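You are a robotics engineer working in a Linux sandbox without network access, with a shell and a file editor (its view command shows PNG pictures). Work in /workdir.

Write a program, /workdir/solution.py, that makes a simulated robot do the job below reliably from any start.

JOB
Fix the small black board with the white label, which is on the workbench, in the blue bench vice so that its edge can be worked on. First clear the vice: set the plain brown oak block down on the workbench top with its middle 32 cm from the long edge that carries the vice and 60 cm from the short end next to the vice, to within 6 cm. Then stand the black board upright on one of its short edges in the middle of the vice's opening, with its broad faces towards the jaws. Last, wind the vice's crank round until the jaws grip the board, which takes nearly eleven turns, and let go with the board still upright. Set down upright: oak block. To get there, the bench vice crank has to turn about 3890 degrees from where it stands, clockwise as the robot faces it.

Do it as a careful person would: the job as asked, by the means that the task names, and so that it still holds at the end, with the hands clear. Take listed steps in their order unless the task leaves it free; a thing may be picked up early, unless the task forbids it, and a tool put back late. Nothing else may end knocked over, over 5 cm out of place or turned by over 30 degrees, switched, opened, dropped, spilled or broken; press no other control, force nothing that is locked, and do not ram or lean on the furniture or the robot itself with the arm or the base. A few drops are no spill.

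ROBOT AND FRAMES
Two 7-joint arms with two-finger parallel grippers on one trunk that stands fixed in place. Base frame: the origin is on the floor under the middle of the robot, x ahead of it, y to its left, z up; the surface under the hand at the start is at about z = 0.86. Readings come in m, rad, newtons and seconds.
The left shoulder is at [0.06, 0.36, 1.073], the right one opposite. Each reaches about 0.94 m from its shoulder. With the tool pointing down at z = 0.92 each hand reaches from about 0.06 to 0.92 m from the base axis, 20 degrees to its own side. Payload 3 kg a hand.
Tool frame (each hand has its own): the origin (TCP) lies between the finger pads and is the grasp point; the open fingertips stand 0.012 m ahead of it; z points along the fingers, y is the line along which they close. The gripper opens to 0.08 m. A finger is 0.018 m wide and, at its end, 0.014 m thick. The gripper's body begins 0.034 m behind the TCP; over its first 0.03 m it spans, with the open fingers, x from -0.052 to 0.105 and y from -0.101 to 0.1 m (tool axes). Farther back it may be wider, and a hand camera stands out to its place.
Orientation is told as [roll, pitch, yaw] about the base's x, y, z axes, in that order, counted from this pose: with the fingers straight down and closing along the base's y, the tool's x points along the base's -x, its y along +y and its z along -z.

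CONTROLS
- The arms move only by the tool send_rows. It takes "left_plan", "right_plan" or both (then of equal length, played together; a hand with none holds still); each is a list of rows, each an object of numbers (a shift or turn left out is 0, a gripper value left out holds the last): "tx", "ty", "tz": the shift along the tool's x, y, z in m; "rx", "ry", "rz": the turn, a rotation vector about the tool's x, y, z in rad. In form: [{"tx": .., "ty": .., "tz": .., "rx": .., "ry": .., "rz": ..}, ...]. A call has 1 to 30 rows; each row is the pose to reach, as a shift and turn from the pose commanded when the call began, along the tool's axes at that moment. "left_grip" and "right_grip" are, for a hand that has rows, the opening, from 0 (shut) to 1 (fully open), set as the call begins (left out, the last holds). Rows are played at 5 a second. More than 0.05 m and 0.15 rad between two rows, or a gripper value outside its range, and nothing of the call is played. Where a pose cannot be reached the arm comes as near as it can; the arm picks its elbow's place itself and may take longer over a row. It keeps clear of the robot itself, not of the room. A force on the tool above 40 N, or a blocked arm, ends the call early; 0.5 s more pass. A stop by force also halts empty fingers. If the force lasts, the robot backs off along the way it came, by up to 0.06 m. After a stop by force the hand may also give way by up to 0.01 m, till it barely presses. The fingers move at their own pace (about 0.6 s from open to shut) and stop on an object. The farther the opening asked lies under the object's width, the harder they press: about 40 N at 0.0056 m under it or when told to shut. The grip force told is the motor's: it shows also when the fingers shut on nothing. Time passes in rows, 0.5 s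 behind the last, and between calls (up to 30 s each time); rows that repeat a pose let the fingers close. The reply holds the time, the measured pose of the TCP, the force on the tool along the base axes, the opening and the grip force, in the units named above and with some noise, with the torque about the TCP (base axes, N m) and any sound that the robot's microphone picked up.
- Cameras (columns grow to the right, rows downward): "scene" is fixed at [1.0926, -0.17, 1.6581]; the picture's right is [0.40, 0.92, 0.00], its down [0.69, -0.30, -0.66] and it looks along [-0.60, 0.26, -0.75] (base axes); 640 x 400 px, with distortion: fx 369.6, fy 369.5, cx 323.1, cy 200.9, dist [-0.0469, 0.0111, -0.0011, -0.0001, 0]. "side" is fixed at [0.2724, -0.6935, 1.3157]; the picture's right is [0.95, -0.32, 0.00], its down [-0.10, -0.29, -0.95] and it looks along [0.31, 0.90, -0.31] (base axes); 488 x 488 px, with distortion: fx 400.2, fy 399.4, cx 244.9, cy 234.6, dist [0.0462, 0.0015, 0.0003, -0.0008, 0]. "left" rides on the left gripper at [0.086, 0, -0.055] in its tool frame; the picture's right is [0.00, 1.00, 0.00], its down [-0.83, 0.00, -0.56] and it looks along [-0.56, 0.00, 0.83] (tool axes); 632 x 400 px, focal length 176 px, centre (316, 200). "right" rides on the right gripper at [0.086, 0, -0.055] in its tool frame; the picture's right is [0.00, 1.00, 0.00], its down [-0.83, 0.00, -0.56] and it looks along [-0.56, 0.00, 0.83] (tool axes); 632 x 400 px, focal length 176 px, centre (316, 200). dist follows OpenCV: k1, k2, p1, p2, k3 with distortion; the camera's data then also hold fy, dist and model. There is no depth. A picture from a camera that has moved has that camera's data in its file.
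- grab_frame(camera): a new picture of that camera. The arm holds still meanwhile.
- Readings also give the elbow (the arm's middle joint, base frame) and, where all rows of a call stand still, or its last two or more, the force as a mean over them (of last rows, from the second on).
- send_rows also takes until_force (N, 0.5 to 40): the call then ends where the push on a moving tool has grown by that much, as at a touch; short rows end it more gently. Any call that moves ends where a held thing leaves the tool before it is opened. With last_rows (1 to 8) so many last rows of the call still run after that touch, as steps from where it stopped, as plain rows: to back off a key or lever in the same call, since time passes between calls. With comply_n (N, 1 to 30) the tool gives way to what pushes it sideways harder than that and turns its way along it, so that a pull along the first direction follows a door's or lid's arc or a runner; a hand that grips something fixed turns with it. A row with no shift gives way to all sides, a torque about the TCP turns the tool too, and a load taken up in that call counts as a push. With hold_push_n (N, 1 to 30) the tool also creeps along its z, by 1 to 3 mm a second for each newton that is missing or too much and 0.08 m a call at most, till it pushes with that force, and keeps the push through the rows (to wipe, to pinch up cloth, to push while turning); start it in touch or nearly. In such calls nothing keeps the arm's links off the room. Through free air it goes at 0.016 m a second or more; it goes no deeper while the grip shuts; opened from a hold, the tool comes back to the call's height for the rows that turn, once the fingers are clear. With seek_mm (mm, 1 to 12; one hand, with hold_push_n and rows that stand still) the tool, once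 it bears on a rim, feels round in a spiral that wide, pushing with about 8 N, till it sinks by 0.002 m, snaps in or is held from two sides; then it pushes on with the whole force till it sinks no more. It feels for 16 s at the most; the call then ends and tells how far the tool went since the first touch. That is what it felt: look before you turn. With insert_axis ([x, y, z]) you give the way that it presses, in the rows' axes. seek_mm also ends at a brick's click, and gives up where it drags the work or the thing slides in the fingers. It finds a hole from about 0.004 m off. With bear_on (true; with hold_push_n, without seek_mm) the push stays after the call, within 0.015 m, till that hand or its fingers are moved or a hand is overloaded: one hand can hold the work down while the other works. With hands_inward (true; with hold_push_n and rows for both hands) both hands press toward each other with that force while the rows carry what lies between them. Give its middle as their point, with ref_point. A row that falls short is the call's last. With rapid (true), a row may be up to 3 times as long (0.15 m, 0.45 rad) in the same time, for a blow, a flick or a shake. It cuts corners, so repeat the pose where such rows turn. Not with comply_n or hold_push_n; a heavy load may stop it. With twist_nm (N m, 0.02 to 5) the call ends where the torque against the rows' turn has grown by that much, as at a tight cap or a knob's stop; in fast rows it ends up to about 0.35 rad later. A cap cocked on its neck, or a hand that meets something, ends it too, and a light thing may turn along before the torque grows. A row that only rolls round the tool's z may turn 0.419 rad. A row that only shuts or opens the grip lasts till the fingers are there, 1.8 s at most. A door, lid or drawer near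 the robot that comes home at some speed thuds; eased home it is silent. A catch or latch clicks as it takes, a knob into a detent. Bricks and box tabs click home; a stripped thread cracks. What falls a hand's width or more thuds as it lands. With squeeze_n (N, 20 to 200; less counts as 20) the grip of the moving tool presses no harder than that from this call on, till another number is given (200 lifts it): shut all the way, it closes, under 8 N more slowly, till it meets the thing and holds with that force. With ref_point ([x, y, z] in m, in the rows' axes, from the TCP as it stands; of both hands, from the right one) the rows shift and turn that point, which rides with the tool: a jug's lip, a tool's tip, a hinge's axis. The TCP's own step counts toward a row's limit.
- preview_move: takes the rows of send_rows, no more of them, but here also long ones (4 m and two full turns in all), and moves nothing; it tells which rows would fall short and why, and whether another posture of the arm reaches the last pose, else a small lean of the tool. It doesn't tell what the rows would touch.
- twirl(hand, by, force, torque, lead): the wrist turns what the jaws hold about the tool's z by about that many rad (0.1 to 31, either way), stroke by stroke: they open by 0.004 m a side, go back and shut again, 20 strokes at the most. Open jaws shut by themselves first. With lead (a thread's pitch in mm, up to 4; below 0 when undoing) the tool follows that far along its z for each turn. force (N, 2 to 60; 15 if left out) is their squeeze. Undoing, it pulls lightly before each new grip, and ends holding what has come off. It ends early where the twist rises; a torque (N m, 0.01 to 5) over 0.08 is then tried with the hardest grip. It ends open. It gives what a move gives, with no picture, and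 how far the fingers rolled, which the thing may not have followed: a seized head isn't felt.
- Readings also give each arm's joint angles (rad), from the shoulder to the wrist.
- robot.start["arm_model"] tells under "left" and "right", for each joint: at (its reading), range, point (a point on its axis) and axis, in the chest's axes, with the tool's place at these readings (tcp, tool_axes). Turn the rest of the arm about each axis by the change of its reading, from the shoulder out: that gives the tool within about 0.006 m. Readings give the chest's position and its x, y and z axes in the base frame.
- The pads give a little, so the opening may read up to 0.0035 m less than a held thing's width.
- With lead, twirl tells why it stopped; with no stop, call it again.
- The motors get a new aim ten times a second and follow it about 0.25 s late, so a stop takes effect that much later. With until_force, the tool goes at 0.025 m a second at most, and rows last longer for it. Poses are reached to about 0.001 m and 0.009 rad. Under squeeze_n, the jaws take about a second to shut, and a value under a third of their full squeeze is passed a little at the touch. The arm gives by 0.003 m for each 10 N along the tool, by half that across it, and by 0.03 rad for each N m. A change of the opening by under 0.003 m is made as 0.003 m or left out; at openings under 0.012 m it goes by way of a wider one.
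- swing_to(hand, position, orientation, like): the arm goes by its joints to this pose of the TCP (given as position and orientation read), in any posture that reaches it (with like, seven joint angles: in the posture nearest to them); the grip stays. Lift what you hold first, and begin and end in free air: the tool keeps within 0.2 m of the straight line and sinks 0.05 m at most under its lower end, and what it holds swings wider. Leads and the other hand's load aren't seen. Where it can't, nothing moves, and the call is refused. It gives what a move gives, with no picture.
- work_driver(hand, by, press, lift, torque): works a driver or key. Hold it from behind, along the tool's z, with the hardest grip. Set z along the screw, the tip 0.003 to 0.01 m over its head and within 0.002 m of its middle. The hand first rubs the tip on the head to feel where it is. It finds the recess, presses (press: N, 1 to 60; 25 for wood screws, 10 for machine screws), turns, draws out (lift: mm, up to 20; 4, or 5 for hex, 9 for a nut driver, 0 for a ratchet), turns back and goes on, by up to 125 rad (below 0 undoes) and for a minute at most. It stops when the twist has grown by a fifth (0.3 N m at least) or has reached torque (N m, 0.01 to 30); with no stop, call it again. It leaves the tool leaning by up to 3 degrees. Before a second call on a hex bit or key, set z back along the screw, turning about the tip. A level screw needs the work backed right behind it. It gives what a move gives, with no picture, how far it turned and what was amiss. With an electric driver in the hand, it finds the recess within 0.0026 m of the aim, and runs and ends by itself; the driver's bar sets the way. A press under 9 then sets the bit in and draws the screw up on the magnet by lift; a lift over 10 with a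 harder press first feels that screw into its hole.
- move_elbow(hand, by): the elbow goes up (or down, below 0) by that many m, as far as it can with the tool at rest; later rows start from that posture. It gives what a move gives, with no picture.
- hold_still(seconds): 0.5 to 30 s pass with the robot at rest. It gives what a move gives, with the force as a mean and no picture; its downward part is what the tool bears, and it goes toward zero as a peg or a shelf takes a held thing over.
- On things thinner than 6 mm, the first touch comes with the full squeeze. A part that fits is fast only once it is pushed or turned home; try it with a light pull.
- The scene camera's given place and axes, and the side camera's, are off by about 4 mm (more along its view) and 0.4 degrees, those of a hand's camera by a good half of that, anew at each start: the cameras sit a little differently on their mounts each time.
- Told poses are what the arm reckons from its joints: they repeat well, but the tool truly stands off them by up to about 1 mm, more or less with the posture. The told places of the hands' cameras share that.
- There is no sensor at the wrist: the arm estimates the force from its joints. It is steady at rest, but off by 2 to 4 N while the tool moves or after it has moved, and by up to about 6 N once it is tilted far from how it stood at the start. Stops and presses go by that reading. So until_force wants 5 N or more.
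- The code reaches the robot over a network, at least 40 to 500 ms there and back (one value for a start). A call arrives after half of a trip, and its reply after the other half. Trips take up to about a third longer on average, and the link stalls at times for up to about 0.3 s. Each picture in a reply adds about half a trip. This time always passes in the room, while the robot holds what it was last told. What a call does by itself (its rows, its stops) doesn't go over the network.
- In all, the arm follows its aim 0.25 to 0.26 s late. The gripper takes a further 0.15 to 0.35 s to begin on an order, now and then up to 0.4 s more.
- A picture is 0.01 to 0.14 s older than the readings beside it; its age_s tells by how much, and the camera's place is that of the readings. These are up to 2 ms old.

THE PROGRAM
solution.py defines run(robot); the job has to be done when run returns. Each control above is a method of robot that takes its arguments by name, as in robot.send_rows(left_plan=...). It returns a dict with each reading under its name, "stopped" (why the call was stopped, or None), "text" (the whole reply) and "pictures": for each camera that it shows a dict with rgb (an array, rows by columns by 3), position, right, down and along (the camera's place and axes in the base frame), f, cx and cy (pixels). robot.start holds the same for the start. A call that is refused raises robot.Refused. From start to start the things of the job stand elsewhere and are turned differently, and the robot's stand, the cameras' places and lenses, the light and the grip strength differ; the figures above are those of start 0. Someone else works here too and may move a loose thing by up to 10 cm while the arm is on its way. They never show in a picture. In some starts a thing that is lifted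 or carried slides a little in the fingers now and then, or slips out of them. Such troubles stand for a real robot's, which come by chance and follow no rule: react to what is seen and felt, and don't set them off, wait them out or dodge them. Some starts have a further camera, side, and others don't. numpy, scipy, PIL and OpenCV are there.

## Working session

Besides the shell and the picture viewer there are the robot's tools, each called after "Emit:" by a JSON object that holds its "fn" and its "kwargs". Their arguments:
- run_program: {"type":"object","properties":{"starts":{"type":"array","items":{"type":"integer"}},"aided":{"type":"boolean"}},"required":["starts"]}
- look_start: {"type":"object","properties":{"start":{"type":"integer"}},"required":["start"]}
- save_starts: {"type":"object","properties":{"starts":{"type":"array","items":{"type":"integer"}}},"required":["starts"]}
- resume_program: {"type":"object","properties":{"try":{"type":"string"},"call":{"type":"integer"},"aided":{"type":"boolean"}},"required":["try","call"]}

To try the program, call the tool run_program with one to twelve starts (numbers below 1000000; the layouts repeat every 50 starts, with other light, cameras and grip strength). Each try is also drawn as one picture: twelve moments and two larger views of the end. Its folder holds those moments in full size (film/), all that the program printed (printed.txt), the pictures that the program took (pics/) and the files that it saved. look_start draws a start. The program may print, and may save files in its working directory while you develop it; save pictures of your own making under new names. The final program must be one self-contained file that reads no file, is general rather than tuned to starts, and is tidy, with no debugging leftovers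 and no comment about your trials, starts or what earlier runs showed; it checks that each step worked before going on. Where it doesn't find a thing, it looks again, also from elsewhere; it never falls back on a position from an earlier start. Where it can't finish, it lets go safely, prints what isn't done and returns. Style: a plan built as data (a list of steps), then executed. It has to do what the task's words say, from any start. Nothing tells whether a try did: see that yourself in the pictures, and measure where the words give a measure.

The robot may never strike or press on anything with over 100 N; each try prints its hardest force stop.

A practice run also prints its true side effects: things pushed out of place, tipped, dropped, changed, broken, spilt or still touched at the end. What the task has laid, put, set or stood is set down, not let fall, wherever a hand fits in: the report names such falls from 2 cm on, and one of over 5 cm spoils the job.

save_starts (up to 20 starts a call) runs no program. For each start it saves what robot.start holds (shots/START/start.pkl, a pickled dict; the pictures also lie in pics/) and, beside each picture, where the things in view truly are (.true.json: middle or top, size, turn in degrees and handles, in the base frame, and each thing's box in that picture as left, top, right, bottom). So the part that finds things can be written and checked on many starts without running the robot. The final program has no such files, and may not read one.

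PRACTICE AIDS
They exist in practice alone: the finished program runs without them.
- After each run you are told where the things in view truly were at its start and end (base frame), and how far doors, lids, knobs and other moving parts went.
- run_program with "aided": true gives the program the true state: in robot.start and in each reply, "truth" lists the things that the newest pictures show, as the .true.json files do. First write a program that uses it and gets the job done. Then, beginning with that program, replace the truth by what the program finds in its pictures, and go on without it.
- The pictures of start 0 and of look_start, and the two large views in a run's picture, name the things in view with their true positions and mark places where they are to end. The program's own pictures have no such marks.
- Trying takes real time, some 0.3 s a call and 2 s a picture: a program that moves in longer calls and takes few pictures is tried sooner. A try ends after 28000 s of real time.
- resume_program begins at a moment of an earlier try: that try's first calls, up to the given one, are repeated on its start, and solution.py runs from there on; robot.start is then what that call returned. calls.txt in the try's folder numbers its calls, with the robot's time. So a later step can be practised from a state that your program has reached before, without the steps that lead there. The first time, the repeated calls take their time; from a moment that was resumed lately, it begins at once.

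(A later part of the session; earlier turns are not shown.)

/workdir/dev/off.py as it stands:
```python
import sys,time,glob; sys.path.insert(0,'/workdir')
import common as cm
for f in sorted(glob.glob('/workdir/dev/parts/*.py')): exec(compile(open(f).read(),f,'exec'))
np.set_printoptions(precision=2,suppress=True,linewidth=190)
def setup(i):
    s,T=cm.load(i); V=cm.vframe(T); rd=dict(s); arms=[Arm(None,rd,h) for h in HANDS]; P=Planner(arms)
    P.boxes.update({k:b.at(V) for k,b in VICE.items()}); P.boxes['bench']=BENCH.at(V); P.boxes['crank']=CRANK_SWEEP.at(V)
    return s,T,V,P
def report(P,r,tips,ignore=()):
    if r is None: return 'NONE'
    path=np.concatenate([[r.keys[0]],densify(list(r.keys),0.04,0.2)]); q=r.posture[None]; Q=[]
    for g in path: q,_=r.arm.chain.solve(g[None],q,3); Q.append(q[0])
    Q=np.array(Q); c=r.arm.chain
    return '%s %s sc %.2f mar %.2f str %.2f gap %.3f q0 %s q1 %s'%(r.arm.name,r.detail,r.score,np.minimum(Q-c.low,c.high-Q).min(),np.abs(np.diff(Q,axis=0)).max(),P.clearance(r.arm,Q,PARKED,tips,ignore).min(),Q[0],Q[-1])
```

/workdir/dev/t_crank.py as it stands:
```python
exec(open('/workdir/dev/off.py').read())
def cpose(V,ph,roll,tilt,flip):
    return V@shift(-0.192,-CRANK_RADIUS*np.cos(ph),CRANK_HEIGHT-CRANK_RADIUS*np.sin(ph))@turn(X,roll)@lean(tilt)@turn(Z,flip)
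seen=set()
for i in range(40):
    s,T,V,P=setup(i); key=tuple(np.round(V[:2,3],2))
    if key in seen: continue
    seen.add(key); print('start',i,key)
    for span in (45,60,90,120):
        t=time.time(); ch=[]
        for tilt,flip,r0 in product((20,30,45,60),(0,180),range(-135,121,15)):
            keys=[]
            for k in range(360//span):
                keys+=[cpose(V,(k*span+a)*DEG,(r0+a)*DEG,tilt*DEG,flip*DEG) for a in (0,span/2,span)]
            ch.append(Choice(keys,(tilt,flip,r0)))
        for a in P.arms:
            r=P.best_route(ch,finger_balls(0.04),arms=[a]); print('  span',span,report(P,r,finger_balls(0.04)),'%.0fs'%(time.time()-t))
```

Emit:
{"fn": "resume_program", "kwargs": {"try": "005_start2", "call": 50, "aided": true}}

```text
start 2: the program ran to its end; ended at 561 s after 241 calls; force stops 0; side effects: none; picture: runs/007_start2/film.png
truly, at the start (base frame, m): oak block for the vice middle [0.59, 0.22, 1.01], turned 0.0 degrees; assembly bench middle [0.82, -0.65, 0.43], turned 0.0 degrees; finish sample middle [0.906, 0.189, 0.868], turned 84.0 degrees; vice throat top [0.59, 0.22, 0.93], turned 0.0 degrees; bench vice crank middle [0.428, 0.176, 0.9], turned to 0.0 degrees (shut 0.0, open 4680.0); bench vice moving jaw middle [0.529, 0.22, 0.939], slid to 0.0 (shut 0.0, open 0.078); drawer side with dowels first dowel middle [0.59, -0.36, 0.901], slid to 0.0 (shut 0.0, open 0.016)
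truly, at the end (base frame, m): oak block for the vice middle [0.821, -0.2, 0.89], turned 0.0 degrees; assembly bench middle [0.82, -0.65, 0.43], turned 0.0 degrees; finish sample middle [0.622, 0.22, 0.98], turned 85.0 degrees; vice throat top [0.59, 0.22, 0.93], turned 0.0 degrees; bench vice crank middle [0.428, 0.221, 0.944], turned to 3868.6 degrees (shut 0.0, open 4680.0); bench vice moving jaw middle [0.594, 0.22, 0.939], slid to 0.0645 (shut 0.0, open 0.078)
truly, parts that move: bench vice crank turns from 0 (shut) to 4680 (open) degrees: 0 at the start, 0 to 3869 on the way, 3868.6 at the end; bench vice moving jaw slides from 0 (shut) to 78 (open) mm: 0 at the start, 0 to 64.5 on the way, 64.5 at the end; drawer side with dowels first dowel slides from 0 (shut) to 16 (open) mm: 0 at the start, 0 to 0 on the way, 0 at the end; drawer side with dowels second dowel slides from 0 (shut) to 16 (open) mm: 0 at the start, 0 to 0 on the way, 0 at the end; first bar clamp spindle slides from 0 (shut) to 20 (open) mm: 0 at the start, 0 to 0 on the way, 0 at the end; batten with started nails first nail slides from 0 (shut) to 20 (open) mm: 0 at the start, 0 to 0 on the way, 0 at the end
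3839.4 F(x,r,t) [-0.7    1.339  0.08 ] d [-0.1    0.697  0.749] w 0.0343 0.1 q [ 1.121  0.546  0.175  1.89  -1.88   1.178  0.079] [0.622, 0.22, 0.98] 90 180.0 None
shut t 542 ph 3840 3839.3 F(x,r,t) [-0.5    1.239  0.254] d [-0.1    0.611  0.699] w 0.0201 29.9 q [ 1.121  0.546  0.175  1.89  -1.88   1.178  0.08 ] [0.622, 0.22, 0.98] 90 179.0 None
turn t 543 ph 3855 3853.7 F(x,r,t) [ 2.     0.465 -5.984] d [-0.1    0.233 -0.541] w 0.0201 30.2 q [ 1.11   0.497  0.173  1.976 -1.97   1.199  0.414] [0.622, 0.22, 0.98] 90 179.0 None
open t 546 ph 3855 3853.8 F(x,r,t) [-0.3    0.026 -0.097] d [-0.4    0.29   0.406] w 0.034 0.0 q [ 1.112  0.494  0.171  1.957 -1.887  1.173  0.099] [0.622, 0.22, 0.98] 90 108.0 None
shut t 547 ph 3855 3853.9 F(x,r,t) [ 0.5    2.732 -0.924] d [-0.1    0.851  0.246] w 0.0194 30.2 q [ 1.112  0.494  0.171  1.955 -1.888  1.173  0.101] [0.622, 0.22, 0.98] 90 112.0 None
turn t 548 ph 3870 3865.9 F(x,r,t) [  2.    1.6 -13.7] d [-0.3  0.9 -3.4] w 0.0197 30.5 q [ 1.1    0.456  0.171  2.033 -1.977  1.189  0.419] [0.622, 0.22, 0.98] 90 92.0 None
open t 551 ph 3870 3865.9 F(x,r,t) [ 0.1  1.4 -0.6] d [-0.5  0.9 -0.2] w 0.0337 0.0 q [ 1.101  0.449  0.171  2.018 -1.892  1.168  0.115] [0.622, 0.22, 0.98] 90 89.0 None
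shut t 552 ph 3870 3865.9 F(x,r,t) [ 1.3  3.7 -6.6] d [-0.3  2.9 -1.8] w 0.0197 30.6 q [ 1.101  0.449  0.171  2.014 -1.895  1.168  0.126] [0.622, 0.22, 0.98] 90 91.0 None
turn t 553 ph 3885 3869.0 F(x,r,t) [  5.3    -0.698 -34.288] d [ -1.3     3.844 -12.643] w 0.0194 29.9 q [ 1.091  0.422  0.173  2.075 -1.99   1.183  0.447] [0.622, 0.22, 0.98] 90 91.0 None
open t 556 ph 3885 3868.9 F(x,r,t) [-0.6   10.262 -9.997] d [-0.6    5.497 -3.769] w 0.0364 6.0 q [ 1.093  0.408  0.168  2.077 -1.918  1.169  0.155] [0.622, 0.22, 0.98] 90 90.0 None
shut t 557 ph 3885 3868.9 F(x,r,t) [  2.1   16.94 -28.35] d [ -0.5    10.242 -11.562] w 0.0177 30.0 q [ 1.093  0.407  0.169  2.065 -1.927  1.166  0.154] [0.622, 0.22, 0.98] 90 90.0 None
turn t 558 ph 3900 3868.6 F(x,r,t) [ 0.4    0.939 -0.773] d [0. 0. 0.] w 0.0 21.8 q [ 1.08   0.398  0.166  2.154 -2.016  1.201  0.49 ] [0.622, 0.22, 0.98] 90 32.0 None
open t 560 ph 3900 3868.6 F(x,r,t) [-0.3    3.344 -1.007] d [-0.1    1.553 -0.666] w 0.0343 0.6 q [ 1.082  0.393  0.164  2.131 -1.932  1.171  0.19 ] [0.622, 0.22, 0.98] 90 82.0 None
end t 561 ph 3900 3868.6 F(x,r,t) [ 0.9    0.679 -0.623] d [ 0.015 -0.08   0.727] w 0.034 0.0 q [ 1.145  0.3    0.23   2.248 -1.831  1.251  0.194] [0.622, 0.22, 0.98] 90 85.0 None
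```

```bash
cd /workdir; cut -c1-230 runs/007*/printed.txt
```

```text
right (75, 180, 45) -0.05354031757225275 [ 1.482  0.376 -0.127  2.312 -1.832  1.193  0.368]
swung left 2 [ 0.023  0.002 -0.021 -0.002 -0.005  0.002  0.002]
swung right 4 [-0.037 -0.001  0.036 -0.001 -0.006  0.013 -0.001]
shut t 100 ph 0 0.3 F(x,r,t) [ 0.2 -0.6 -0.8] d [ 0.   0.9 -0.4] w 0.0201 29.8 q [ 1.354  0.468 -0.14   2.196 -1.944  1.117  0.375] [0.59, 0.22, 0.98] 90 94.0 None
turn t 102 ph 60 60.0 F(x,r,t) [ 0.4    0.657 -2.738] d [ 0.     1.387 -1.047] w 0.0201 30.2 q [ 1.353  0.773 -0.072  2.023 -2.072  1.426  1.557] [0.59, 0.22, 0.98] 90 94.0 None
open t 105 ph 60 60.0 F(x,r,t) [-0.9   -0.237  0.21 ] d [ 0.2   -0.971 -0.561] w 0.034 0.1 q [ 1.344  0.677 -0.103  2.019 -1.925  1.14   0.403] [0.59, 0.22, 0.98] 90 94.0 None
shut t 106 ph 60 60.0 F(x,r,t) [-0.9   -0.496  0.06 ] d [ 0.1   -0.338 -0.657] w 0.0201 30.4 q [ 1.344  0.677 -0.103  2.021 -1.927  1.14   0.405] [0.59, 0.22, 0.98] 90 94.0 None
turn t 109 ph 120 119.8 F(x,r,t) [ 0.2   -1.706 -1.555] d [ 0.    -0.036 -1.019] w 0.0201 29.5 q [ 1.354  0.887 -0.052  1.778 -2.035  1.379  1.431] [0.59, 0.22, 0.98] 90 94.0 None
open t 112 ph 120 119.8 F(x,r,t) [0.3   0.067 1.116] d [ 0.2   -1.198 -0.232] w 0.034 0.1 q [ 1.335  0.803 -0.065  1.778 -1.859  1.129  0.272] [0.59, 0.22, 0.98] 90 94.0 None
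shut t 113 ph 120 120.0 F(x,r,t) [0.    0.377 1.053] d [ 0.2   -1.112 -0.282] w 0.0201 29.9 q [ 1.335  0.803 -0.065  1.778 -1.859  1.129  0.272] [0.59, 0.22, 0.98] 90 94.0 None
turn t 115 ph 180 180.8 F(x,r,t) [-0.1 -1.7 -4.2] d [ 0.3 -0.8  0.6] w 0.0201 30.1 q [ 1.347  0.81  -0.038  1.728 -2.019  1.332  1.309] [0.59, 0.22, 0.98] 90 94.0 None
open t 118 ph 180 180.8 F(x,r,t) [-0.8  0.2  1.1] d [-0.4 -0.6  0.6] w 0.034 0.1 q [ 1.323  0.744 -0.037  1.71  -1.808  1.121  0.133] [0.59, 0.22, 0.98] 90 94.0 None
shut t 120 ph 180 180.2 F(x,r,t) [-1.1  2.   1.5] d [-0.5 -0.3  0.7] w 0.0201 30.6 q [ 1.323  0.744 -0.037  1.71  -1.808  1.121  0.133] [0.59, 0.22, 0.98] 90 94.0 None
turn t 122 ph 240 239.7 F(x,r,t) [-2.3   -1.491 -5.018] d [-0.7   -0.402 -0.347] w 0.0201 30.3 q [ 1.36   0.606 -0.068  1.916 -2.026  1.309  1.302] [0.59, 0.22, 0.98] 90 94.0 None
open t 125 ph 240 239.8 F(x,r,t) [-1.1    0.853  0.723] d [0.    0.141 0.312] w 0.034 0.1 q [ 1.332  0.545 -0.068  1.883 -1.806  1.093  0.105] [0.59, 0.22, 0.98] 90 94.0 None
shut t 126 ph 240 239.8 F(x,r,t) [-1.2    0.926  0.996] d [ 0.    -0.132  0.386] w 0.0201 30.1 q [ 1.332  0.545 -0.068  1.883 -1.806  1.093  0.106] [0.59, 0.22, 0.98] 90 94.0 None
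turn t 128 ph 300 298.9 F(x,r,t) [ 1.    -2.587 -4.28 ] d [-0.1   -0.146 -0.609] w 0.0201 30.5 q [ 1.349  0.466 -0.086  2.157 -2.082  1.339  1.401] [0.59, 0.22, 0.98] 90 94.0 None
open t 132 ph 300 299.0 F(x,r,t) [ 0.    -0.117 -1.203] d [-0.2    0.304  0.171] w 0.034 0.0 q [ 1.328  0.393 -0.098  2.126 -1.881  1.093  0.213] [0.59, 0.22, 0.98] 90 94.0 None
shut t 133 ph 300 300.0 F(x,r,t) [ 0.    -0.377 -1.053] d [-0.1    0.478  0.071] w 0.0201 29.9 q [ 1.326  0.393 -0.098  2.126 -1.881  1.093  0.213] [0.59, 0.22, 0.98] 90 94.0 None
turn t 135 ph 360 358.4 F(x,r,t) [-0.9 -0.9 -2.6] d [ 0.   0.9 -1.4] w 0.0201 29.8 q [ 1.339  0.553 -0.082  2.218 -2.108  1.41   1.539] [0.59, 0.22, 0.98] 90 94.0 None
open t 138 ph 360 358.5 F(x,r,t) [ 0.7 -1.4 -0.1] d [ 0.2  0.3 -0.6] w 0.034 0.1 q [ 1.328  0.466 -0.112  2.196 -1.953  1.127  0.368] [0.59, 0.22, 0.98] 90 94.0 None
shut t 139 ph 360 359.4 F(x,r,t) [ 0.6 -2.1 -0.7] d [ 0.1 -0.1 -0.5] w 0.0201 29.3 q [ 1.328  0.468 -0.112  2.196 -1.955  1.127  0.37 ] [0.59, 0.22, 0.98] 90 94.0 None
turn t 141 ph 420 418.9 F(x,r,t) [-1.7   -0.792 -3.228] d [ 0.     0.235 -1.25 ] w 0.0201 30.0 q [ 1.33   0.77  -0.049  2.025 -2.08   1.436  1.55 ] [0.59, 0.22, 0.98] 90 94.0 None
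turn t 148 ph 480 478.4 F(x,r,t) [-0.4   0.82  0.22] d [-0.4    0.297 -1.442] w 0.0201 30.2 q [ 1.339  0.887 -0.033  1.78  -2.044  1.389  1.424] [0.59, 0.22, 0.98] 90 94.0 None
turn t 154 ph 540 540.4 F(x,r,t) [-0.7  0.4 -6.2] d [-0.1 -0.2  0.2] w 0.0201 29.6 q [ 1.356  0.812 -0.047  1.724 -2.012  1.328  1.306] [0.59, 0.22, 0.98] 90 94.0 None
turn t 161 ph 600 599.7 F(x,r,t) [-1.4   -0.948 -4.358] d [-0.8   -0.415 -0.124] w 0.0201 30.1 q [ 1.337  0.606 -0.042  1.918 -2.035  1.318  1.299] [0.59, 0.22, 0.98] 90 94.0 None
turn t 168 ph 660 658.8 F(x,r,t) [-0.4   -4.062 -4.236] d [ 0.1    0.191 -0.226] w 0.0201 30.1 q [ 1.297  0.464 -0.03   2.159 -2.094  1.36   1.4  ] [0.59, 0.22, 0.98] 90 94.0 None
turn t 174 ph 720 718.5 F(x,r,t) [-1.2  0.4 -3.4] d [-0.1  1.2 -1.5] w 0.0201 30.1 q [ 1.316  0.553 -0.059  2.218 -2.114  1.419  1.536] [0.59, 0.22, 0.98] 90 94.0 None
turn t 181 ph 780 779.0 F(x,r,t) [-1.4    1.43  -3.677] d [-0.2    0.458 -1.237] w 0.0201 30.4 q [ 1.316  0.77  -0.035  2.026 -2.089  1.443  1.545] [0.59, 0.22, 0.98] 90 94.0 None
turn t 187 ph 840 839.0 F(x,r,t) [-0.2   -2.872 -1.575] d [ 0.     0.051 -1.069] w 0.0201 30.5 q [ 1.325  0.887 -0.017  1.78  -2.054  1.398  1.422] [0.59, 0.22, 0.98] 90 94.0 None
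turn t 194 ph 900 900.0 F(x,r,t) [ 1.6  0.5 -4.2] d [ 0.2 -0.5 -0.3] w 0.0201 30.3 q [ 1.321  0.812 -0.007  1.728 -2.037  1.347  1.302] [0.59, 0.22, 0.98] 90 94.0 None
turn t 201 ph 960 959.6 F(x,r,t) [-0.8   -0.752 -3.898] d [ 0.    -0.402 -0.347] w 0.0201 29.6 q [ 1.302  0.606 -0.005  1.918 -2.051  1.332  1.293] [0.59, 0.22, 0.98] 90 94.0 None
turn t 208 ph 1020 1018.9 F(x,r,t) [ 1.3   -3.712 -3.63 ] d [ 0.1    0.091 -0.399] w 0.0201 30.5 q [ 1.295  0.464 -0.03   2.161 -2.098  1.36   1.401] [0.59, 0.22, 0.98] 90 94.0 None
turn t 215 ph 1080 1078.7 F(x,r,t) [-1.3  2.7 -4.8] d [ 0.3  1.2 -1.3] w 0.0201 29.8 q [ 1.285  0.553 -0.028  2.218 -2.122  1.431  1.529] [0.59, 0.22, 0.98] 90 94.0 None
turn t 221 ph 1140 1138.8 F(x,r,t) [-0.6    0.897 -3.754] d [ 0.1    0.162 -1.523] w 0.0201 30.2 q [ 1.281  0.768  0.     2.03  -2.107  1.461  1.534] [0.59, 0.22, 0.98] 90 94.0 None
turn t 228 ph 1200 1198.7 F(x,r,t) [-1.6  -0.41 -0.11] d [-0.5    0.297 -1.442] w 0.0201 29.8 q [ 1.299  0.887  0.012  1.782 -2.066  1.414  1.412] [0.59, 0.22, 0.98] 90 94.0 None
turn t 234 ph 1260 1260.4 F(x,r,t) [-1.   3.3 -4.8] d [-0.5 -0.1  0.4] w 0.0201 29.8 q [ 1.297  0.81   0.023  1.728 -2.047  1.361  1.292] [0.59, 0.22, 0.98] 90 94.0 None
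turn t 241 ph 1320 1319.7 F(x,r,t) [ 0.6   -0.118 -6.996] d [ 0.     0.008 -0.457] w 0.0201 29.2 q [ 1.278  0.606  0.023  1.918 -2.059  1.342  1.286] [0.59, 0.22, 0.98] 90 94.0 None
turn t 247 ph 1380 1378.5 F(x,r,t) [ 2.1   -3.909 -3.17 ] d [ 0.2    0.251 -0.722] w 0.0201 30.3 q [ 1.265  0.463  0.002  2.161 -2.105  1.367  1.389] [0.59, 0.22, 0.98] 90 94.0 None
turn t 254 ph 1440 1438.7 F(x,r,t) [-0.4  0.5 -3.3] d [-0.1  0.9 -1.1] w 0.0201 30.2 q [ 1.257  0.552  0.     2.222 -2.133  1.442  1.522] [0.59, 0.22, 0.98] 90 94.0 None
turn t 261 ph 1500 1499.0 F(x,r,t) [ 0.2   -0.405 -3.698] d [ 0.     0.435 -1.597] w 0.0201 30.4 q [ 1.26   0.768  0.023  2.032 -2.115  1.473  1.532] [0.59, 0.22, 0.98] 90 94.0 None
turn t 267 ph 1560 1558.9 F(x,r,t) [-0.6   -1.879 -1.455] d [-0.2   -0.063 -1.465] w 0.0201 30.8 q [ 1.281  0.887  0.031  1.784 -2.079  1.422  1.405] [0.59, 0.22, 0.98] 90 94.0 None
turn t 273 ph 1620 1620.0 F(x,r,t) [ 0.5 -0.9 -3.9] d [ 0.1 -0.8 -0.3] w 0.0201 29.9 q [ 1.281  0.812  0.042  1.73  -2.058  1.37   1.292] [0.59, 0.22, 0.98] 90 94.0 None
turn t 280 ph 1680 1679.6 F(x,r,t) [-0.6   -1.158 -4.594] d [-0.3   -0.365 -0.211] w 0.0201 29.9 q [ 1.262  0.606  0.042  1.92  -2.065  1.351  1.285] [0.59, 0.22, 0.98] 90 94.0 None
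turn t 287 ph 1740 1739.0 F(x,r,t) [-0.1   -2.123 -3.277] d [-0.2    0.128 -0.536] w 0.0201 30.0 q [ 1.222  0.464  0.049  2.162 -2.114  1.384  1.382] [0.59, 0.22, 0.98] 90 94.0 None
turn t 294 ph 1800 1798.5 F(x,r,t) [-1.4  1.5 -3.8] d [-0.4  1.1 -1.5] w 0.0201 29.8 q [ 1.213  0.552  0.044  2.225 -2.147  1.457  1.51 ] [0.59, 0.22, 0.98] 90 94.0 None
turn t 300 ph 1860 1858.9 F(x,r,t) [-2.7   -0.869 -2.695] d [-0.5    0.471 -1.46 ] w 0.0201 30.3 q [ 1.222  0.768  0.063  2.033 -2.133  1.494  1.524] [0.59, 0.22, 0.98] 90 94.0 None
turn t 307 ph 1920 1918.7 F(x,r,t) [-1.3   -0.796 -0.579] d [-0.4    0.074 -1.428] w 0.0201 30.0 q [ 1.23   0.888  0.089  1.785 -2.11   1.454  1.396] [0.59, 0.22, 0.98] 90 94.0 None
turn t 314 ph 1980 1980.1 F(x,r,t) [-0.2 -0.1 -3.8] d [-0.6 -0.4 -0.1] w 0.0201 30.4 q [ 1.236  0.812  0.094  1.735 -2.089  1.396  1.285] [0.591, 0.22, 0.98] 90 180.0 None
turn t 321 ph 2040 2039.8 F(x,r,t) [ 1.7    0.202 -6.35 ] d [ 0.1    0.008 -0.457] w 0.0201 30.0 q [ 1.215  0.606  0.093  1.923 -2.087  1.368  1.276] [0.592, 0.22, 0.98] 90 180.0 None
turn t 328 ph 2100 2098.8 F(x,r,t) [-0.5   -3.139 -3.037] d [-0.7   -0.009 -0.572] w 0.0201 29.9 q [ 1.178  0.464  0.096  2.164 -2.124  1.4    1.377] [0.593, 0.22, 0.98] 90 180.0 None
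turn t 334 ph 2160 2158.7 F(x,r,t) [-1.4  3.6 -4.9] d [-0.2  1.2 -1.2] w 0.0201 29.8 q [ 1.169  0.553  0.087  2.225 -2.159  1.475  1.504] [0.594, 0.22, 0.98] 90 180.0 None
turn t 341 ph 2220 2218.8 F(x,r,t) [-2.2    0.528 -4.314] d [-0.5    0.521 -1.547] w 0.0201 29.8 q [ 1.189  0.768  0.096  2.035 -2.147  1.51   1.51 ] [0.595, 0.22, 0.98] 90 180.0 None
turn t 348 ph 2280 2278.7 F(x,r,t) [-1.3   -1.743 -1.419] d [-0.5    0.237 -0.945] w 0.0201 30.3 q [ 1.204  0.89   0.119  1.787 -2.128  1.468  1.386] [0.596, 0.22, 0.98] 90 180.0 None
turn t 354 ph 2340 2339.7 F(x,r,t) [-0.3  1.5 -5.6] d [-0.5 -0.4 -0.8] w 0.0201 29.5 q [ 1.211  0.813  0.122  1.737 -2.103  1.407  1.272] [0.597, 0.22, 0.98] 90 180.0 None
turn t 361 ph 2400 2399.5 F(x,r,t) [ 0.4   -2.597 -4.502] d [-0.2   -0.502 -0.174] w 0.0201 30.5 q [ 1.192  0.606  0.12   1.925 -2.096  1.379  1.269] [0.598, 0.22, 0.98] 90 180.0 None
turn t 369 ph 2460 2458.4 F(x,r,t) [ 1.2   -1.784 -5.09 ] d [ 0.2    0.264 -0.499] w 0.0201 29.7 q [ 1.152  0.466  0.12   2.166 -2.131  1.407  1.374] [0.599, 0.22, 0.98] 90 180.0 None
turn t 376 ph 2520 2518.6 F(x,r,t) [-0.9  1.1 -4.6] d [-0.2  1.  -1.2] w 0.0201 29.8 q [ 1.124  0.555  0.133  2.227 -2.171  1.494  1.496] [0.6, 0.22, 0.98] 90 180.0 None
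turn t 382 ph 2580 2579.3 F(x,r,t) [-1.7    1.407 -4.037] d [-0.1    0.918 -1.433] w 0.0201 29.7 q [ 1.155  0.773  0.129  2.037 -2.162  1.527  1.503] [0.601, 0.22, 0.98] 90 180.0 None
turn t 389 ph 2640 2639.6 F(x,r,t) [ 0.1   -3.145 -1.648] d [-0.1    0.101 -0.982] w 0.0201 30.2 q [ 1.176  0.892  0.148  1.791 -2.145  1.485  1.384] [0.602, 0.22, 0.98] 90 180.0 None
turn t 396 ph 2700 2699.9 F(x,r,t) [ 0.5  1.4 -5.2] d [-0.7 -0.5 -0.7] w 0.0201 29.9 q [ 1.189  0.817  0.152  1.737 -2.114  1.422  1.267] [0.603, 0.22, 0.98] 90 180.0 None
turn t 403 ph 2760 2759.7 F(x,r,t) [-0.4   -3.586 -5.188] d [-0.3   -0.192 -0.111] w 0.0201 30.3 q [ 1.168  0.607  0.147  1.929 -2.108  1.391  1.267] [0.604, 0.22, 0.98] 90 180.0 None
turn t 410 ph 2820 2819.1 F(x,r,t) [ 1.2   -1.927 -3.737] d [ 0.     0.004 -0.349] w 0.0201 30.1 q [ 1.129  0.468  0.145  2.166 -2.136  1.415  1.365] [0.605, 0.22, 0.98] 90 180.0 None
turn t 417 ph 2880 2878.6 F(x,r,t) [ 0.5  0.5 -4.5] d [-0.2  1.1 -1.3] w 0.0201 30.0 q [ 1.138  0.555  0.12   2.227 -2.166  1.489  1.497] [0.606, 0.22, 0.98] 90 180.0 None
turn t 424 ph 2940 2938.9 F(x,r,t) [-1.7    0.597 -3.235] d [-0.1    0.312 -1.783] w 0.0201 30.2 q [ 1.14   0.773  0.145  2.039 -2.171  1.534  1.499] [0.607, 0.22, 0.98] 90 180.0 None
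turn t 431 ph 3000 2999.2 F(x,r,t) [ 0.5   -0.323 -0.16 ] d [ 0.2    0.337 -0.772] w 0.0201 30.3 q [ 1.166  0.894  0.161  1.789 -2.152  1.492  1.379] [0.608, 0.22, 0.98] 90 180.0 None
turn t 437 ph 3060 3059.7 F(x,r,t) [-1.7 -0.8 -2.5] d [-0.6 -1.2 -0.7] w 0.0201 30.4 q [ 1.176  0.817  0.162  1.742 -2.126  1.426  1.267] [0.609, 0.22, 0.98] 90 180.0 None
turn t 444 ph 3120 3119.7 F(x,r,t) [-0.8   -3.2   -5.658] d [-0.3   -0.502 -0.174] w 0.0201 30.0 q [ 1.157  0.609  0.161  1.927 -2.107  1.398  1.264] [0.61, 0.22, 0.98] 90 180.0 None
turn t 451 ph 3180 3178.9 F(x,r,t) [-0.1   -2.71  -4.094] d [ 0.     0.041 -0.486] w 0.0201 30.1 q [ 1.119  0.468  0.157  2.166 -2.14   1.421  1.367] [0.611, 0.22, 0.98] 90 180.0 None
turn t 458 ph 3240 3238.7 F(x,r,t) [-0.4  0.7 -6. ] d [ 0.1  1.2 -1.3] w 0.0201 30.3 q [ 1.094  0.557  0.164  2.229 -2.182  1.506  1.487] [0.612, 0.22, 0.98] 90 180.0 None
turn t 465 ph 3300 3299.1 F(x,r,t) [ 0.1    0.058 -4.701] d [-0.2    0.371 -1.287] w 0.0201 30.3 q [ 1.127  0.775  0.157  2.039 -2.178  1.541  1.497] [0.613, 0.22, 0.98] 90 180.0 None
turn t 472 ph 3360 3357.8 F(x,r,t) [ 0.4   -1.583 -1.742] d [ 0.2    0.43  -2.211] w 0.0201 29.8 q [ 1.154  0.894  0.171  1.792 -2.159  1.496  1.37 ] [0.614, 0.22, 0.98] 90 180.0 None
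turn t 479 ph 3420 3420.6 F(x,r,t) [ 1.4  4.5 -4.6] d [0.  0.7 0.6] w 0.0201 30.0 q [ 1.168  0.819  0.175  1.735 -2.129  1.429  1.264] [0.615, 0.22, 0.98] 90 180.0 None
turn t 486 ph 3480 3480.3 F(x,r,t) [-1.     1.457 -4.124] d [-0.6    0.304 -0.171] w 0.0201 29.9 q [ 1.148  0.609  0.169  1.927 -2.11   1.4    1.262] [0.616, 0.22, 0.98] 90 180.0 None
turn t 493 ph 3540 3539.5 F(x,r,t) [-0.7   -4.372 -4.173] d [-0.3   -0.246 -0.782] w 0.0201 30.6 q [ 1.11   0.468  0.164  2.166 -2.14   1.421  1.358] [0.617, 0.22, 0.98] 90 180.0 None
turn t 500 ph 3600 3598.8 F(x,r,t) [-0.8  3.  -5. ] d [-0.1  1.  -1.2] w 0.0201 30.0 q [ 1.087  0.559  0.171  2.231 -2.185  1.508  1.485] [0.618, 0.22, 0.98] 90 180.0 None
turn t 508 ph 3660 3658.9 F(x,r,t) [ 0.1    1.367 -3.368] d [-0.4    0.335 -1.423] w 0.0201 30.4 q [ 1.1    0.777  0.187  2.042 -2.194  1.557  1.489] [0.619, 0.22, 0.98] 90 180.0 None
turn t 514 ph 3720 3719.0 F(x,r,t) [ 0.2   -1.529 -0.849] d [-0.2    0.301 -0.636] w 0.0201 30.3 q [ 1.133  0.897  0.197  1.792 -2.173  1.51   1.363] [0.62, 0.22, 0.98] 90 180.0 None
open t 517 ph 3720 3719.0 F(x,r,t) [-1.     0.23   1.599] d [-0.1   -0.315  0.297] w 0.034 0.1 q [ 1.141  0.81   0.162  1.785 -1.965  1.248  0.234] [0.62, 0.22, 0.98] 90 180.0 None
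shut t 518 ph 3720 3720.2 F(x,r,t) [-1.3    0.18   1.512] d [-0.1   -0.279  0.161] w 0.0201 30.2 q [ 1.14   0.81   0.164  1.785 -1.963  1.248  0.236] [0.62, 0.22, 0.98] 90 179.0 None
turn t 520 ph 3780 3779.8 F(x,r,t) [-1.3 -0.1 -2.4] d [ 0.  -0.2 -0.6] w 0.0201 29.8 q [ 1.148  0.82   0.197  1.74  -2.142  1.442  1.255] [0.621, 0.22, 0.98] 90 180.0 None
open t 524 ph 3780 3779.9 F(x,r,t) [0.2 0.4 1.8] d [ 0.2 -0.1  0.3] w 0.034 0.0 q [ 1.147  0.752  0.178  1.714 -1.904  1.216  0.105] [0.621, 0.22, 0.98] 90 179.0 None
shut t 526 ph 3780 3779.9 F(x,r,t) [0.3 0.5 1.7] d [ 0.1 -0.1 -0.1] w 0.0201 29.9 q [ 1.145  0.752  0.178  1.714 -1.902  1.216  0.103] [0.621, 0.22, 0.98] 90 179.0 None
turn t 526 ph 3795 3794.5 F(x,r,t) [-0.6   -0.002 -1.552] d [ 0.    -0.052 -0.522] w 0.0201 30.2 q [ 1.141  0.712  0.178  1.761 -1.972  1.23   0.391] [0.621, 0.22, 0.98] 90 180.0 None
open t 528 ph 3795 3794.7 F(x,r,t) [-0.8    0.471  0.599] d [0.    0.073 1.101] w 0.034 0.0 q [ 1.141  0.707  0.178  1.74  -1.89   1.204  0.086] [0.621, 0.22, 0.98] 90 180.0 None
shut t 530 ph 3795 3794.7 F(x,r,t) [0.6   0.928 0.373] d [ 0.2   -0.212  0.039] w 0.0194 30.7 q [ 1.141  0.709  0.178  1.74  -1.892  1.204  0.087] [0.621, 0.22, 0.98] 90 179.0 None
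turn t 531 ph 3810 3809.6 F(x,r,t) [ 2.3    1.715 -2.029] d [ 0.2   -0.119 -0.162] w 0.0194 30.4 q [ 1.136  0.66   0.176  1.803 -1.967  1.22   0.387] [0.621, 0.22, 0.98] 90 180.0 None
open t 533 ph 3810 3809.6 F(x,r,t) [0.1   1.343 0.726] d [-0.9   -0.288  0.744] w 0.0343 0.2 q [ 1.138  0.656  0.178  1.782 -1.885  1.197  0.075] [0.621, 0.22, 0.98] 90 180.0 None
shut t 534 ph 3810 3809.6 F(x,r,t) [0.3   1.183 1.049] d [-0.6   -0.288  0.744] w 0.0201 30.2 q [ 1.138  0.656  0.178  1.782 -1.885  1.197  0.077] [0.621, 0.22, 0.98] 90 179.0 None
turn t 535 ph 3825 3824.3 F(x,r,t) [-2.9    0.636 -3.748] d [-0.7   -0.209  0.212] w 0.0201 30.1 q [ 1.129  0.604  0.176  1.857 -1.965  1.211  0.394] [0.622, 0.22, 0.98] 90 180.0 None
open t 537 ph 3825 3824.3 F(x,r,t) [-0.2    0.212  0.354] d [-0.9    0.074  0.495] w 0.034 0.1 q [ 1.129  0.6    0.176  1.833 -1.88   1.187  0.075] [0.622, 0.22, 0.98] 90 180.0 None
shut t 538 ph 3825 3824.2 F(x,r,t) [0.2   0.071 1.061] d [0.3   0.074 0.354] w 0.0194 29.8 q [ 1.129  0.602  0.176  1.831 -1.881  1.185  0.075] [0.622, 0.22, 0.98] 90 179.0 None
turn t 539 ph 3840 3839.3 F(x,r,t) [ 0.9   -0.395 -3.115] d [ 0.2   -0.046  0.436] w 0.0194 30.0 q [ 1.119  0.548  0.173  1.916 -1.967  1.201  0.393] [0.622, 0.22, 0.98] 90 180.0 None
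open t 541 ph 3840 3839.4 F(x,r,t) [-0.7    1.339  0.08 ] d [-0.1    0.697  0.749] w 0.0343 0.1 q [ 1.121  0.546  0.175  1.89  -1.88   1.178  0.079] [0.622, 0.22, 0.98] 90 180.0 None
shut t 542 ph 3840 3839.3 F(x,r,t) [-0.5    1.239  0.254] d [-0.1    0.611  0.699] w 0.0201 29.9 q [ 1.121  0.546  0.175  1.89  -1.88   1.178  0.08 ] [0.622, 0.22, 0.98] 90 179.0 None
turn t 543 ph 3855 3853.7 F(x,r,t) [ 2.     0.465 -5.984] d [-0.1    0.233 -0.541] w 0.0201 30.2 q [ 1.11   0.497  0.173  1.976 -1.97   1.199  0.414] [0.622, 0.22, 0.98] 90 179.0 None
open t 546 ph 3855 3853.8 F(x,r,t) [-0.3    0.026 -0.097] d [-0.4    0.29   0.406] w 0.034 0.0 q [ 1.112  0.494  0.171  1.957 -1.887  1.173  0.099] [0.622, 0.22, 0.98] 90 108.0 None
shut t 547 ph 3855 3853.9 F(x,r,t) [ 0.5    2.732 -0.924] d [-0.1    0.851  0.246] w 0.0194 30.2 q [ 1.112  0.494  0.171  1.955 -1.888  1.173  0.101] [0.622, 0.22, 0.98] 90 112.0 None
turn t 548 ph 3870 3865.9 F(x,r,t) [  2.    1.6 -13.7] d [-0.3  0.9 -3.4] w 0.0197 30.5 q [ 1.1    0.456  0.171  2.033 -1.977  1.189  0.419] [0.622, 0.22, 0.98] 90 92.0 None
open t 551 ph 3870 3865.9 F(x,r,t) [ 0.1  1.4 -0.6] d [-0.5  0.9 -0.2] w 0.0337 0.0 q [ 1.101  0.449  0.171  2.018 -1.892  1.168  0.115] [0.622, 0.22, 0.98] 90 89.0 None
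shut t 552 ph 3870 3865.9 F(x,r,t) [ 1.3  3.7 -6.6] d [-0.3  2.9 -1.8] w 0.0197 30.6 q [ 1.101  0.449  0.171  2.014 -1.895  1.168  0.126] [0.622, 0.22, 0.98] 90 91.0 None
turn t 553 ph 3885 3869.0 F(x,r,t) [  5.3    -0.698 -34.288] d [ -1.3     3.844 -12.643] w 0.0194 29.9 q [ 1.091  0.422  0.173  2.075 -1.99   1.183  0.447] [0.622, 0.22, 0.98] 90 91.0 None
open t 556 ph 3885 3868.9 F(x,r,t) [-0.6   10.262 -9.997] d [-0.6    5.497 -3.769] w 0.0364 6.0 q [ 1.093  0.408  0.168  2.077 -1.918  1.169  0.155] [0.622, 0.22, 0.98] 90 90.0 None
shut t 557 ph 3885 3868.9 F(x,r,t) [  2.1   16.94 -28.35] d [ -0.5    10.242 -11.562] w 0.0177 30.0 q [ 1.093  0.407  0.169  2.065 -1.927  1.166  0.154] [0.622, 0.22, 0.98] 90 90.0 None
turn t 558 ph 3900 3868.6 F(x,r,t) [ 0.4    0.939 -0.773] d [0. 0. 0.] w 0.0 21.8 q [ 1.08   0.398  0.166  2.154 -2.016  1.201  0.49 ] [0.622, 0.22, 0.98] 90 32.0 None
open t 560 ph 3900 3868.6 F(x,r,t) [-0.3    3.344 -1.007] d [-0.1    1.553 -0.666] w 0.0343 0.6 q [ 1.082  0.393  0.164  2.131 -1.932  1.171  0.19 ] [0.622, 0.22, 0.98] 90 82.0 None
end t 561 ph 3900 3868.6 F(x,r,t) [ 0.9    0.679 -0.623] d [ 0.015 -0.08   0.727] w 0.034 0.0 q [ 1.145  0.3    0.23   2.248 -1.831  1.251  0.194] [0.622, 0.22, 0.98] 90 85.0 None
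```

```bash
cd /workdir; sed -i 's/for span in (45,60,90,120)/for span in (60,90,120)/; s/product((20,30,45,60),(0,180),range(-135,121,15))/product((45,60,75,90),(0,180),range(-180,180,15))/; s/for a in P.arms:/for a in [None]:/; s/,arms=\[a\])/)/; s/Choice(keys,/Choice([keys[0]@shift(0,0,-0.05)]+keys,/' dev/t_crank.py; timeout 550 python3 dev/t_crank.py | cut -c1-170
```

```text
start 0 (np.float64(0.59), np.float64(0.27))
  span 60 right (60, 180, 45) sc -0.32 mar 0.46 str 0.30 gap 0.015 q0 [ 1.29  0.36 -0.07  2.21 -2.01  0.86  0.32] q1 [ 1.32  0.61 -0.1   2.16 -2.39  1.38  1.59] 6s
  span 90 NONE 4s
  span 120 NONE 3s
start 1 (np.float64(0.59), np.float64(0.22))
  span 60 right (75, 180, 45) sc -0.06 mar 0.52 str 0.24 gap 0.023 q0 [ 1.46  0.4  -0.14  2.28 -1.86  1.17  0.37] q1 [ 1.41  0.56 -0.15  2.21 -2.08  1.38  1.54] 5s
  span 90 right (75, 180, 15) sc -0.34 mar 0.56 str 0.26 gap 0.009 q0 [ 1.32  0.41  0.    2.21 -1.72  1.2  -0.26] q1 [ 1.28  0.56 -0.03  2.21 -2.12  1.43  1.52] 5s
  span 120 NONE 3s
start 9 (np.float64(0.57), np.float64(-0.26))
  span 60 right (45, 0, -120) sc 0.05 mar 0.46 str 0.17 gap 0.024 q0 [ 1.03  0.9  -0.01  1.82 -0.78  2.25  0.86] q1 [ 0.93  0.35 -0.05  2.27 -0.69  1.59  1.6 ] 5s
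  span 90 right (60, 0, -150) sc 0.02 mar 0.39 str 0.21 gap 0.023 q0 [ 1.06  0.84  0.09  2.09 -1.05  2.19  0.42] q1 [ 0.95  0.34  0.01  2.36 -0.89  1.59  1.69] 4s
  span 120 right (90, 180, -60) sc 0.01 mar 0.49 str 0.20 gap 0.023 q0 [ 1.11  0.39  0.1   2.49 -1.17  1.71 -1.28] q1 [ 1.13  0.36 -0.05  2.55 -1.27  1.63  0.82] 3s
start 14 (np.float64(0.71), np.float64(-0.12))
  span 60 right (75, 180, -45) sc 0.01 mar 0.56 str 0.21 gap 0.023 q0 [ 1.05  0.7  -0.02  1.75 -1.1   1.69 -1.43] q1 [ 1.07  0.54 -0.14  2.04 -1.32  1.35 -0.31] 5s
  span 90 right (90, 180, 15) sc 0.00 mar 0.65 str 0.22 gap 0.023 q0 [ 1.03  0.71  0.06  1.88 -1.35  1.75 -0.27] q1 [ 1.02  0.68 -0.03  1.93 -1.38  1.66  1.31] 3s
  span 120 right (90, 180, 0) sc -0.00 mar 0.50 str 0.20 gap 0.023 q0 [ 0.98  0.71  0.11  1.88 -1.37  1.77 -0.52] q1 [ 0.99  0.68  0.    1.93 -1.4   1.67  1.57] 2s
start 15 (np.float64(0.61), np.float64(-0.23))
  span 60 right (45, 0, -120) sc 0.03 mar 0.44 str 0.19 gap 0.024 q0 [ 1.04  1.   -0.04  1.62 -0.85  2.31  0.74] q1 [ 0.91  0.45 -0.04  2.09 -0.7   1.65  1.55] 6s
  span 90 right (60, 0, -150) sc 0.01 mar 0.45 str 0.21 gap 0.023 q0 [ 1.07  0.89  0.06  1.94 -1.12  2.21  0.31] q1 [ 0.94  0.44  0.01  2.19 -0.91  1.63  1.63] 5s
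  span 120 right (90, 0, 120) sc 0.01 mar 0.63 str 0.20 gap 0.023 q0 [ 1.11  0.46  0.06  2.35 -1.22  1.72 -1.35] q1 [ 1.13  0.43 -0.08  2.41 -1.3   1.62  0.75] 3s
start 23 (np.float64(0.78), np.float64(-0.05))
  span 60 right (75, 180, 45) sc -0.01 mar 0.36 str 0.22 gap 0.023 q0 [ 1.02  0.71 -0.02  1.74 -1.42  1.44  0.11] q1 [ 1.07  0.82 -0.14  1.73 -1.61  1.5   1.24] 2s
  span 90 left (45, 0, -105) sc -0.02 mar 0.38 str 0.21 gap 0.024 q0 [ 0.06  0.74  0.06  1.99  1.74  1.66 -0.98] q1 [ 0.62  0.39 -0.07  2.11  1.85  0.38 -1.84] 1s
  span 120 left (45, 0, -150) sc -0.05 mar 0.46 str 0.16 gap 0.024 q0 [-0.3   1.1   0.47  1.96  1.8   1.8  -0.65] q1 [ 0.25  0.4   0.24  2.11  1.69  0.52 -1.64] 1s
```

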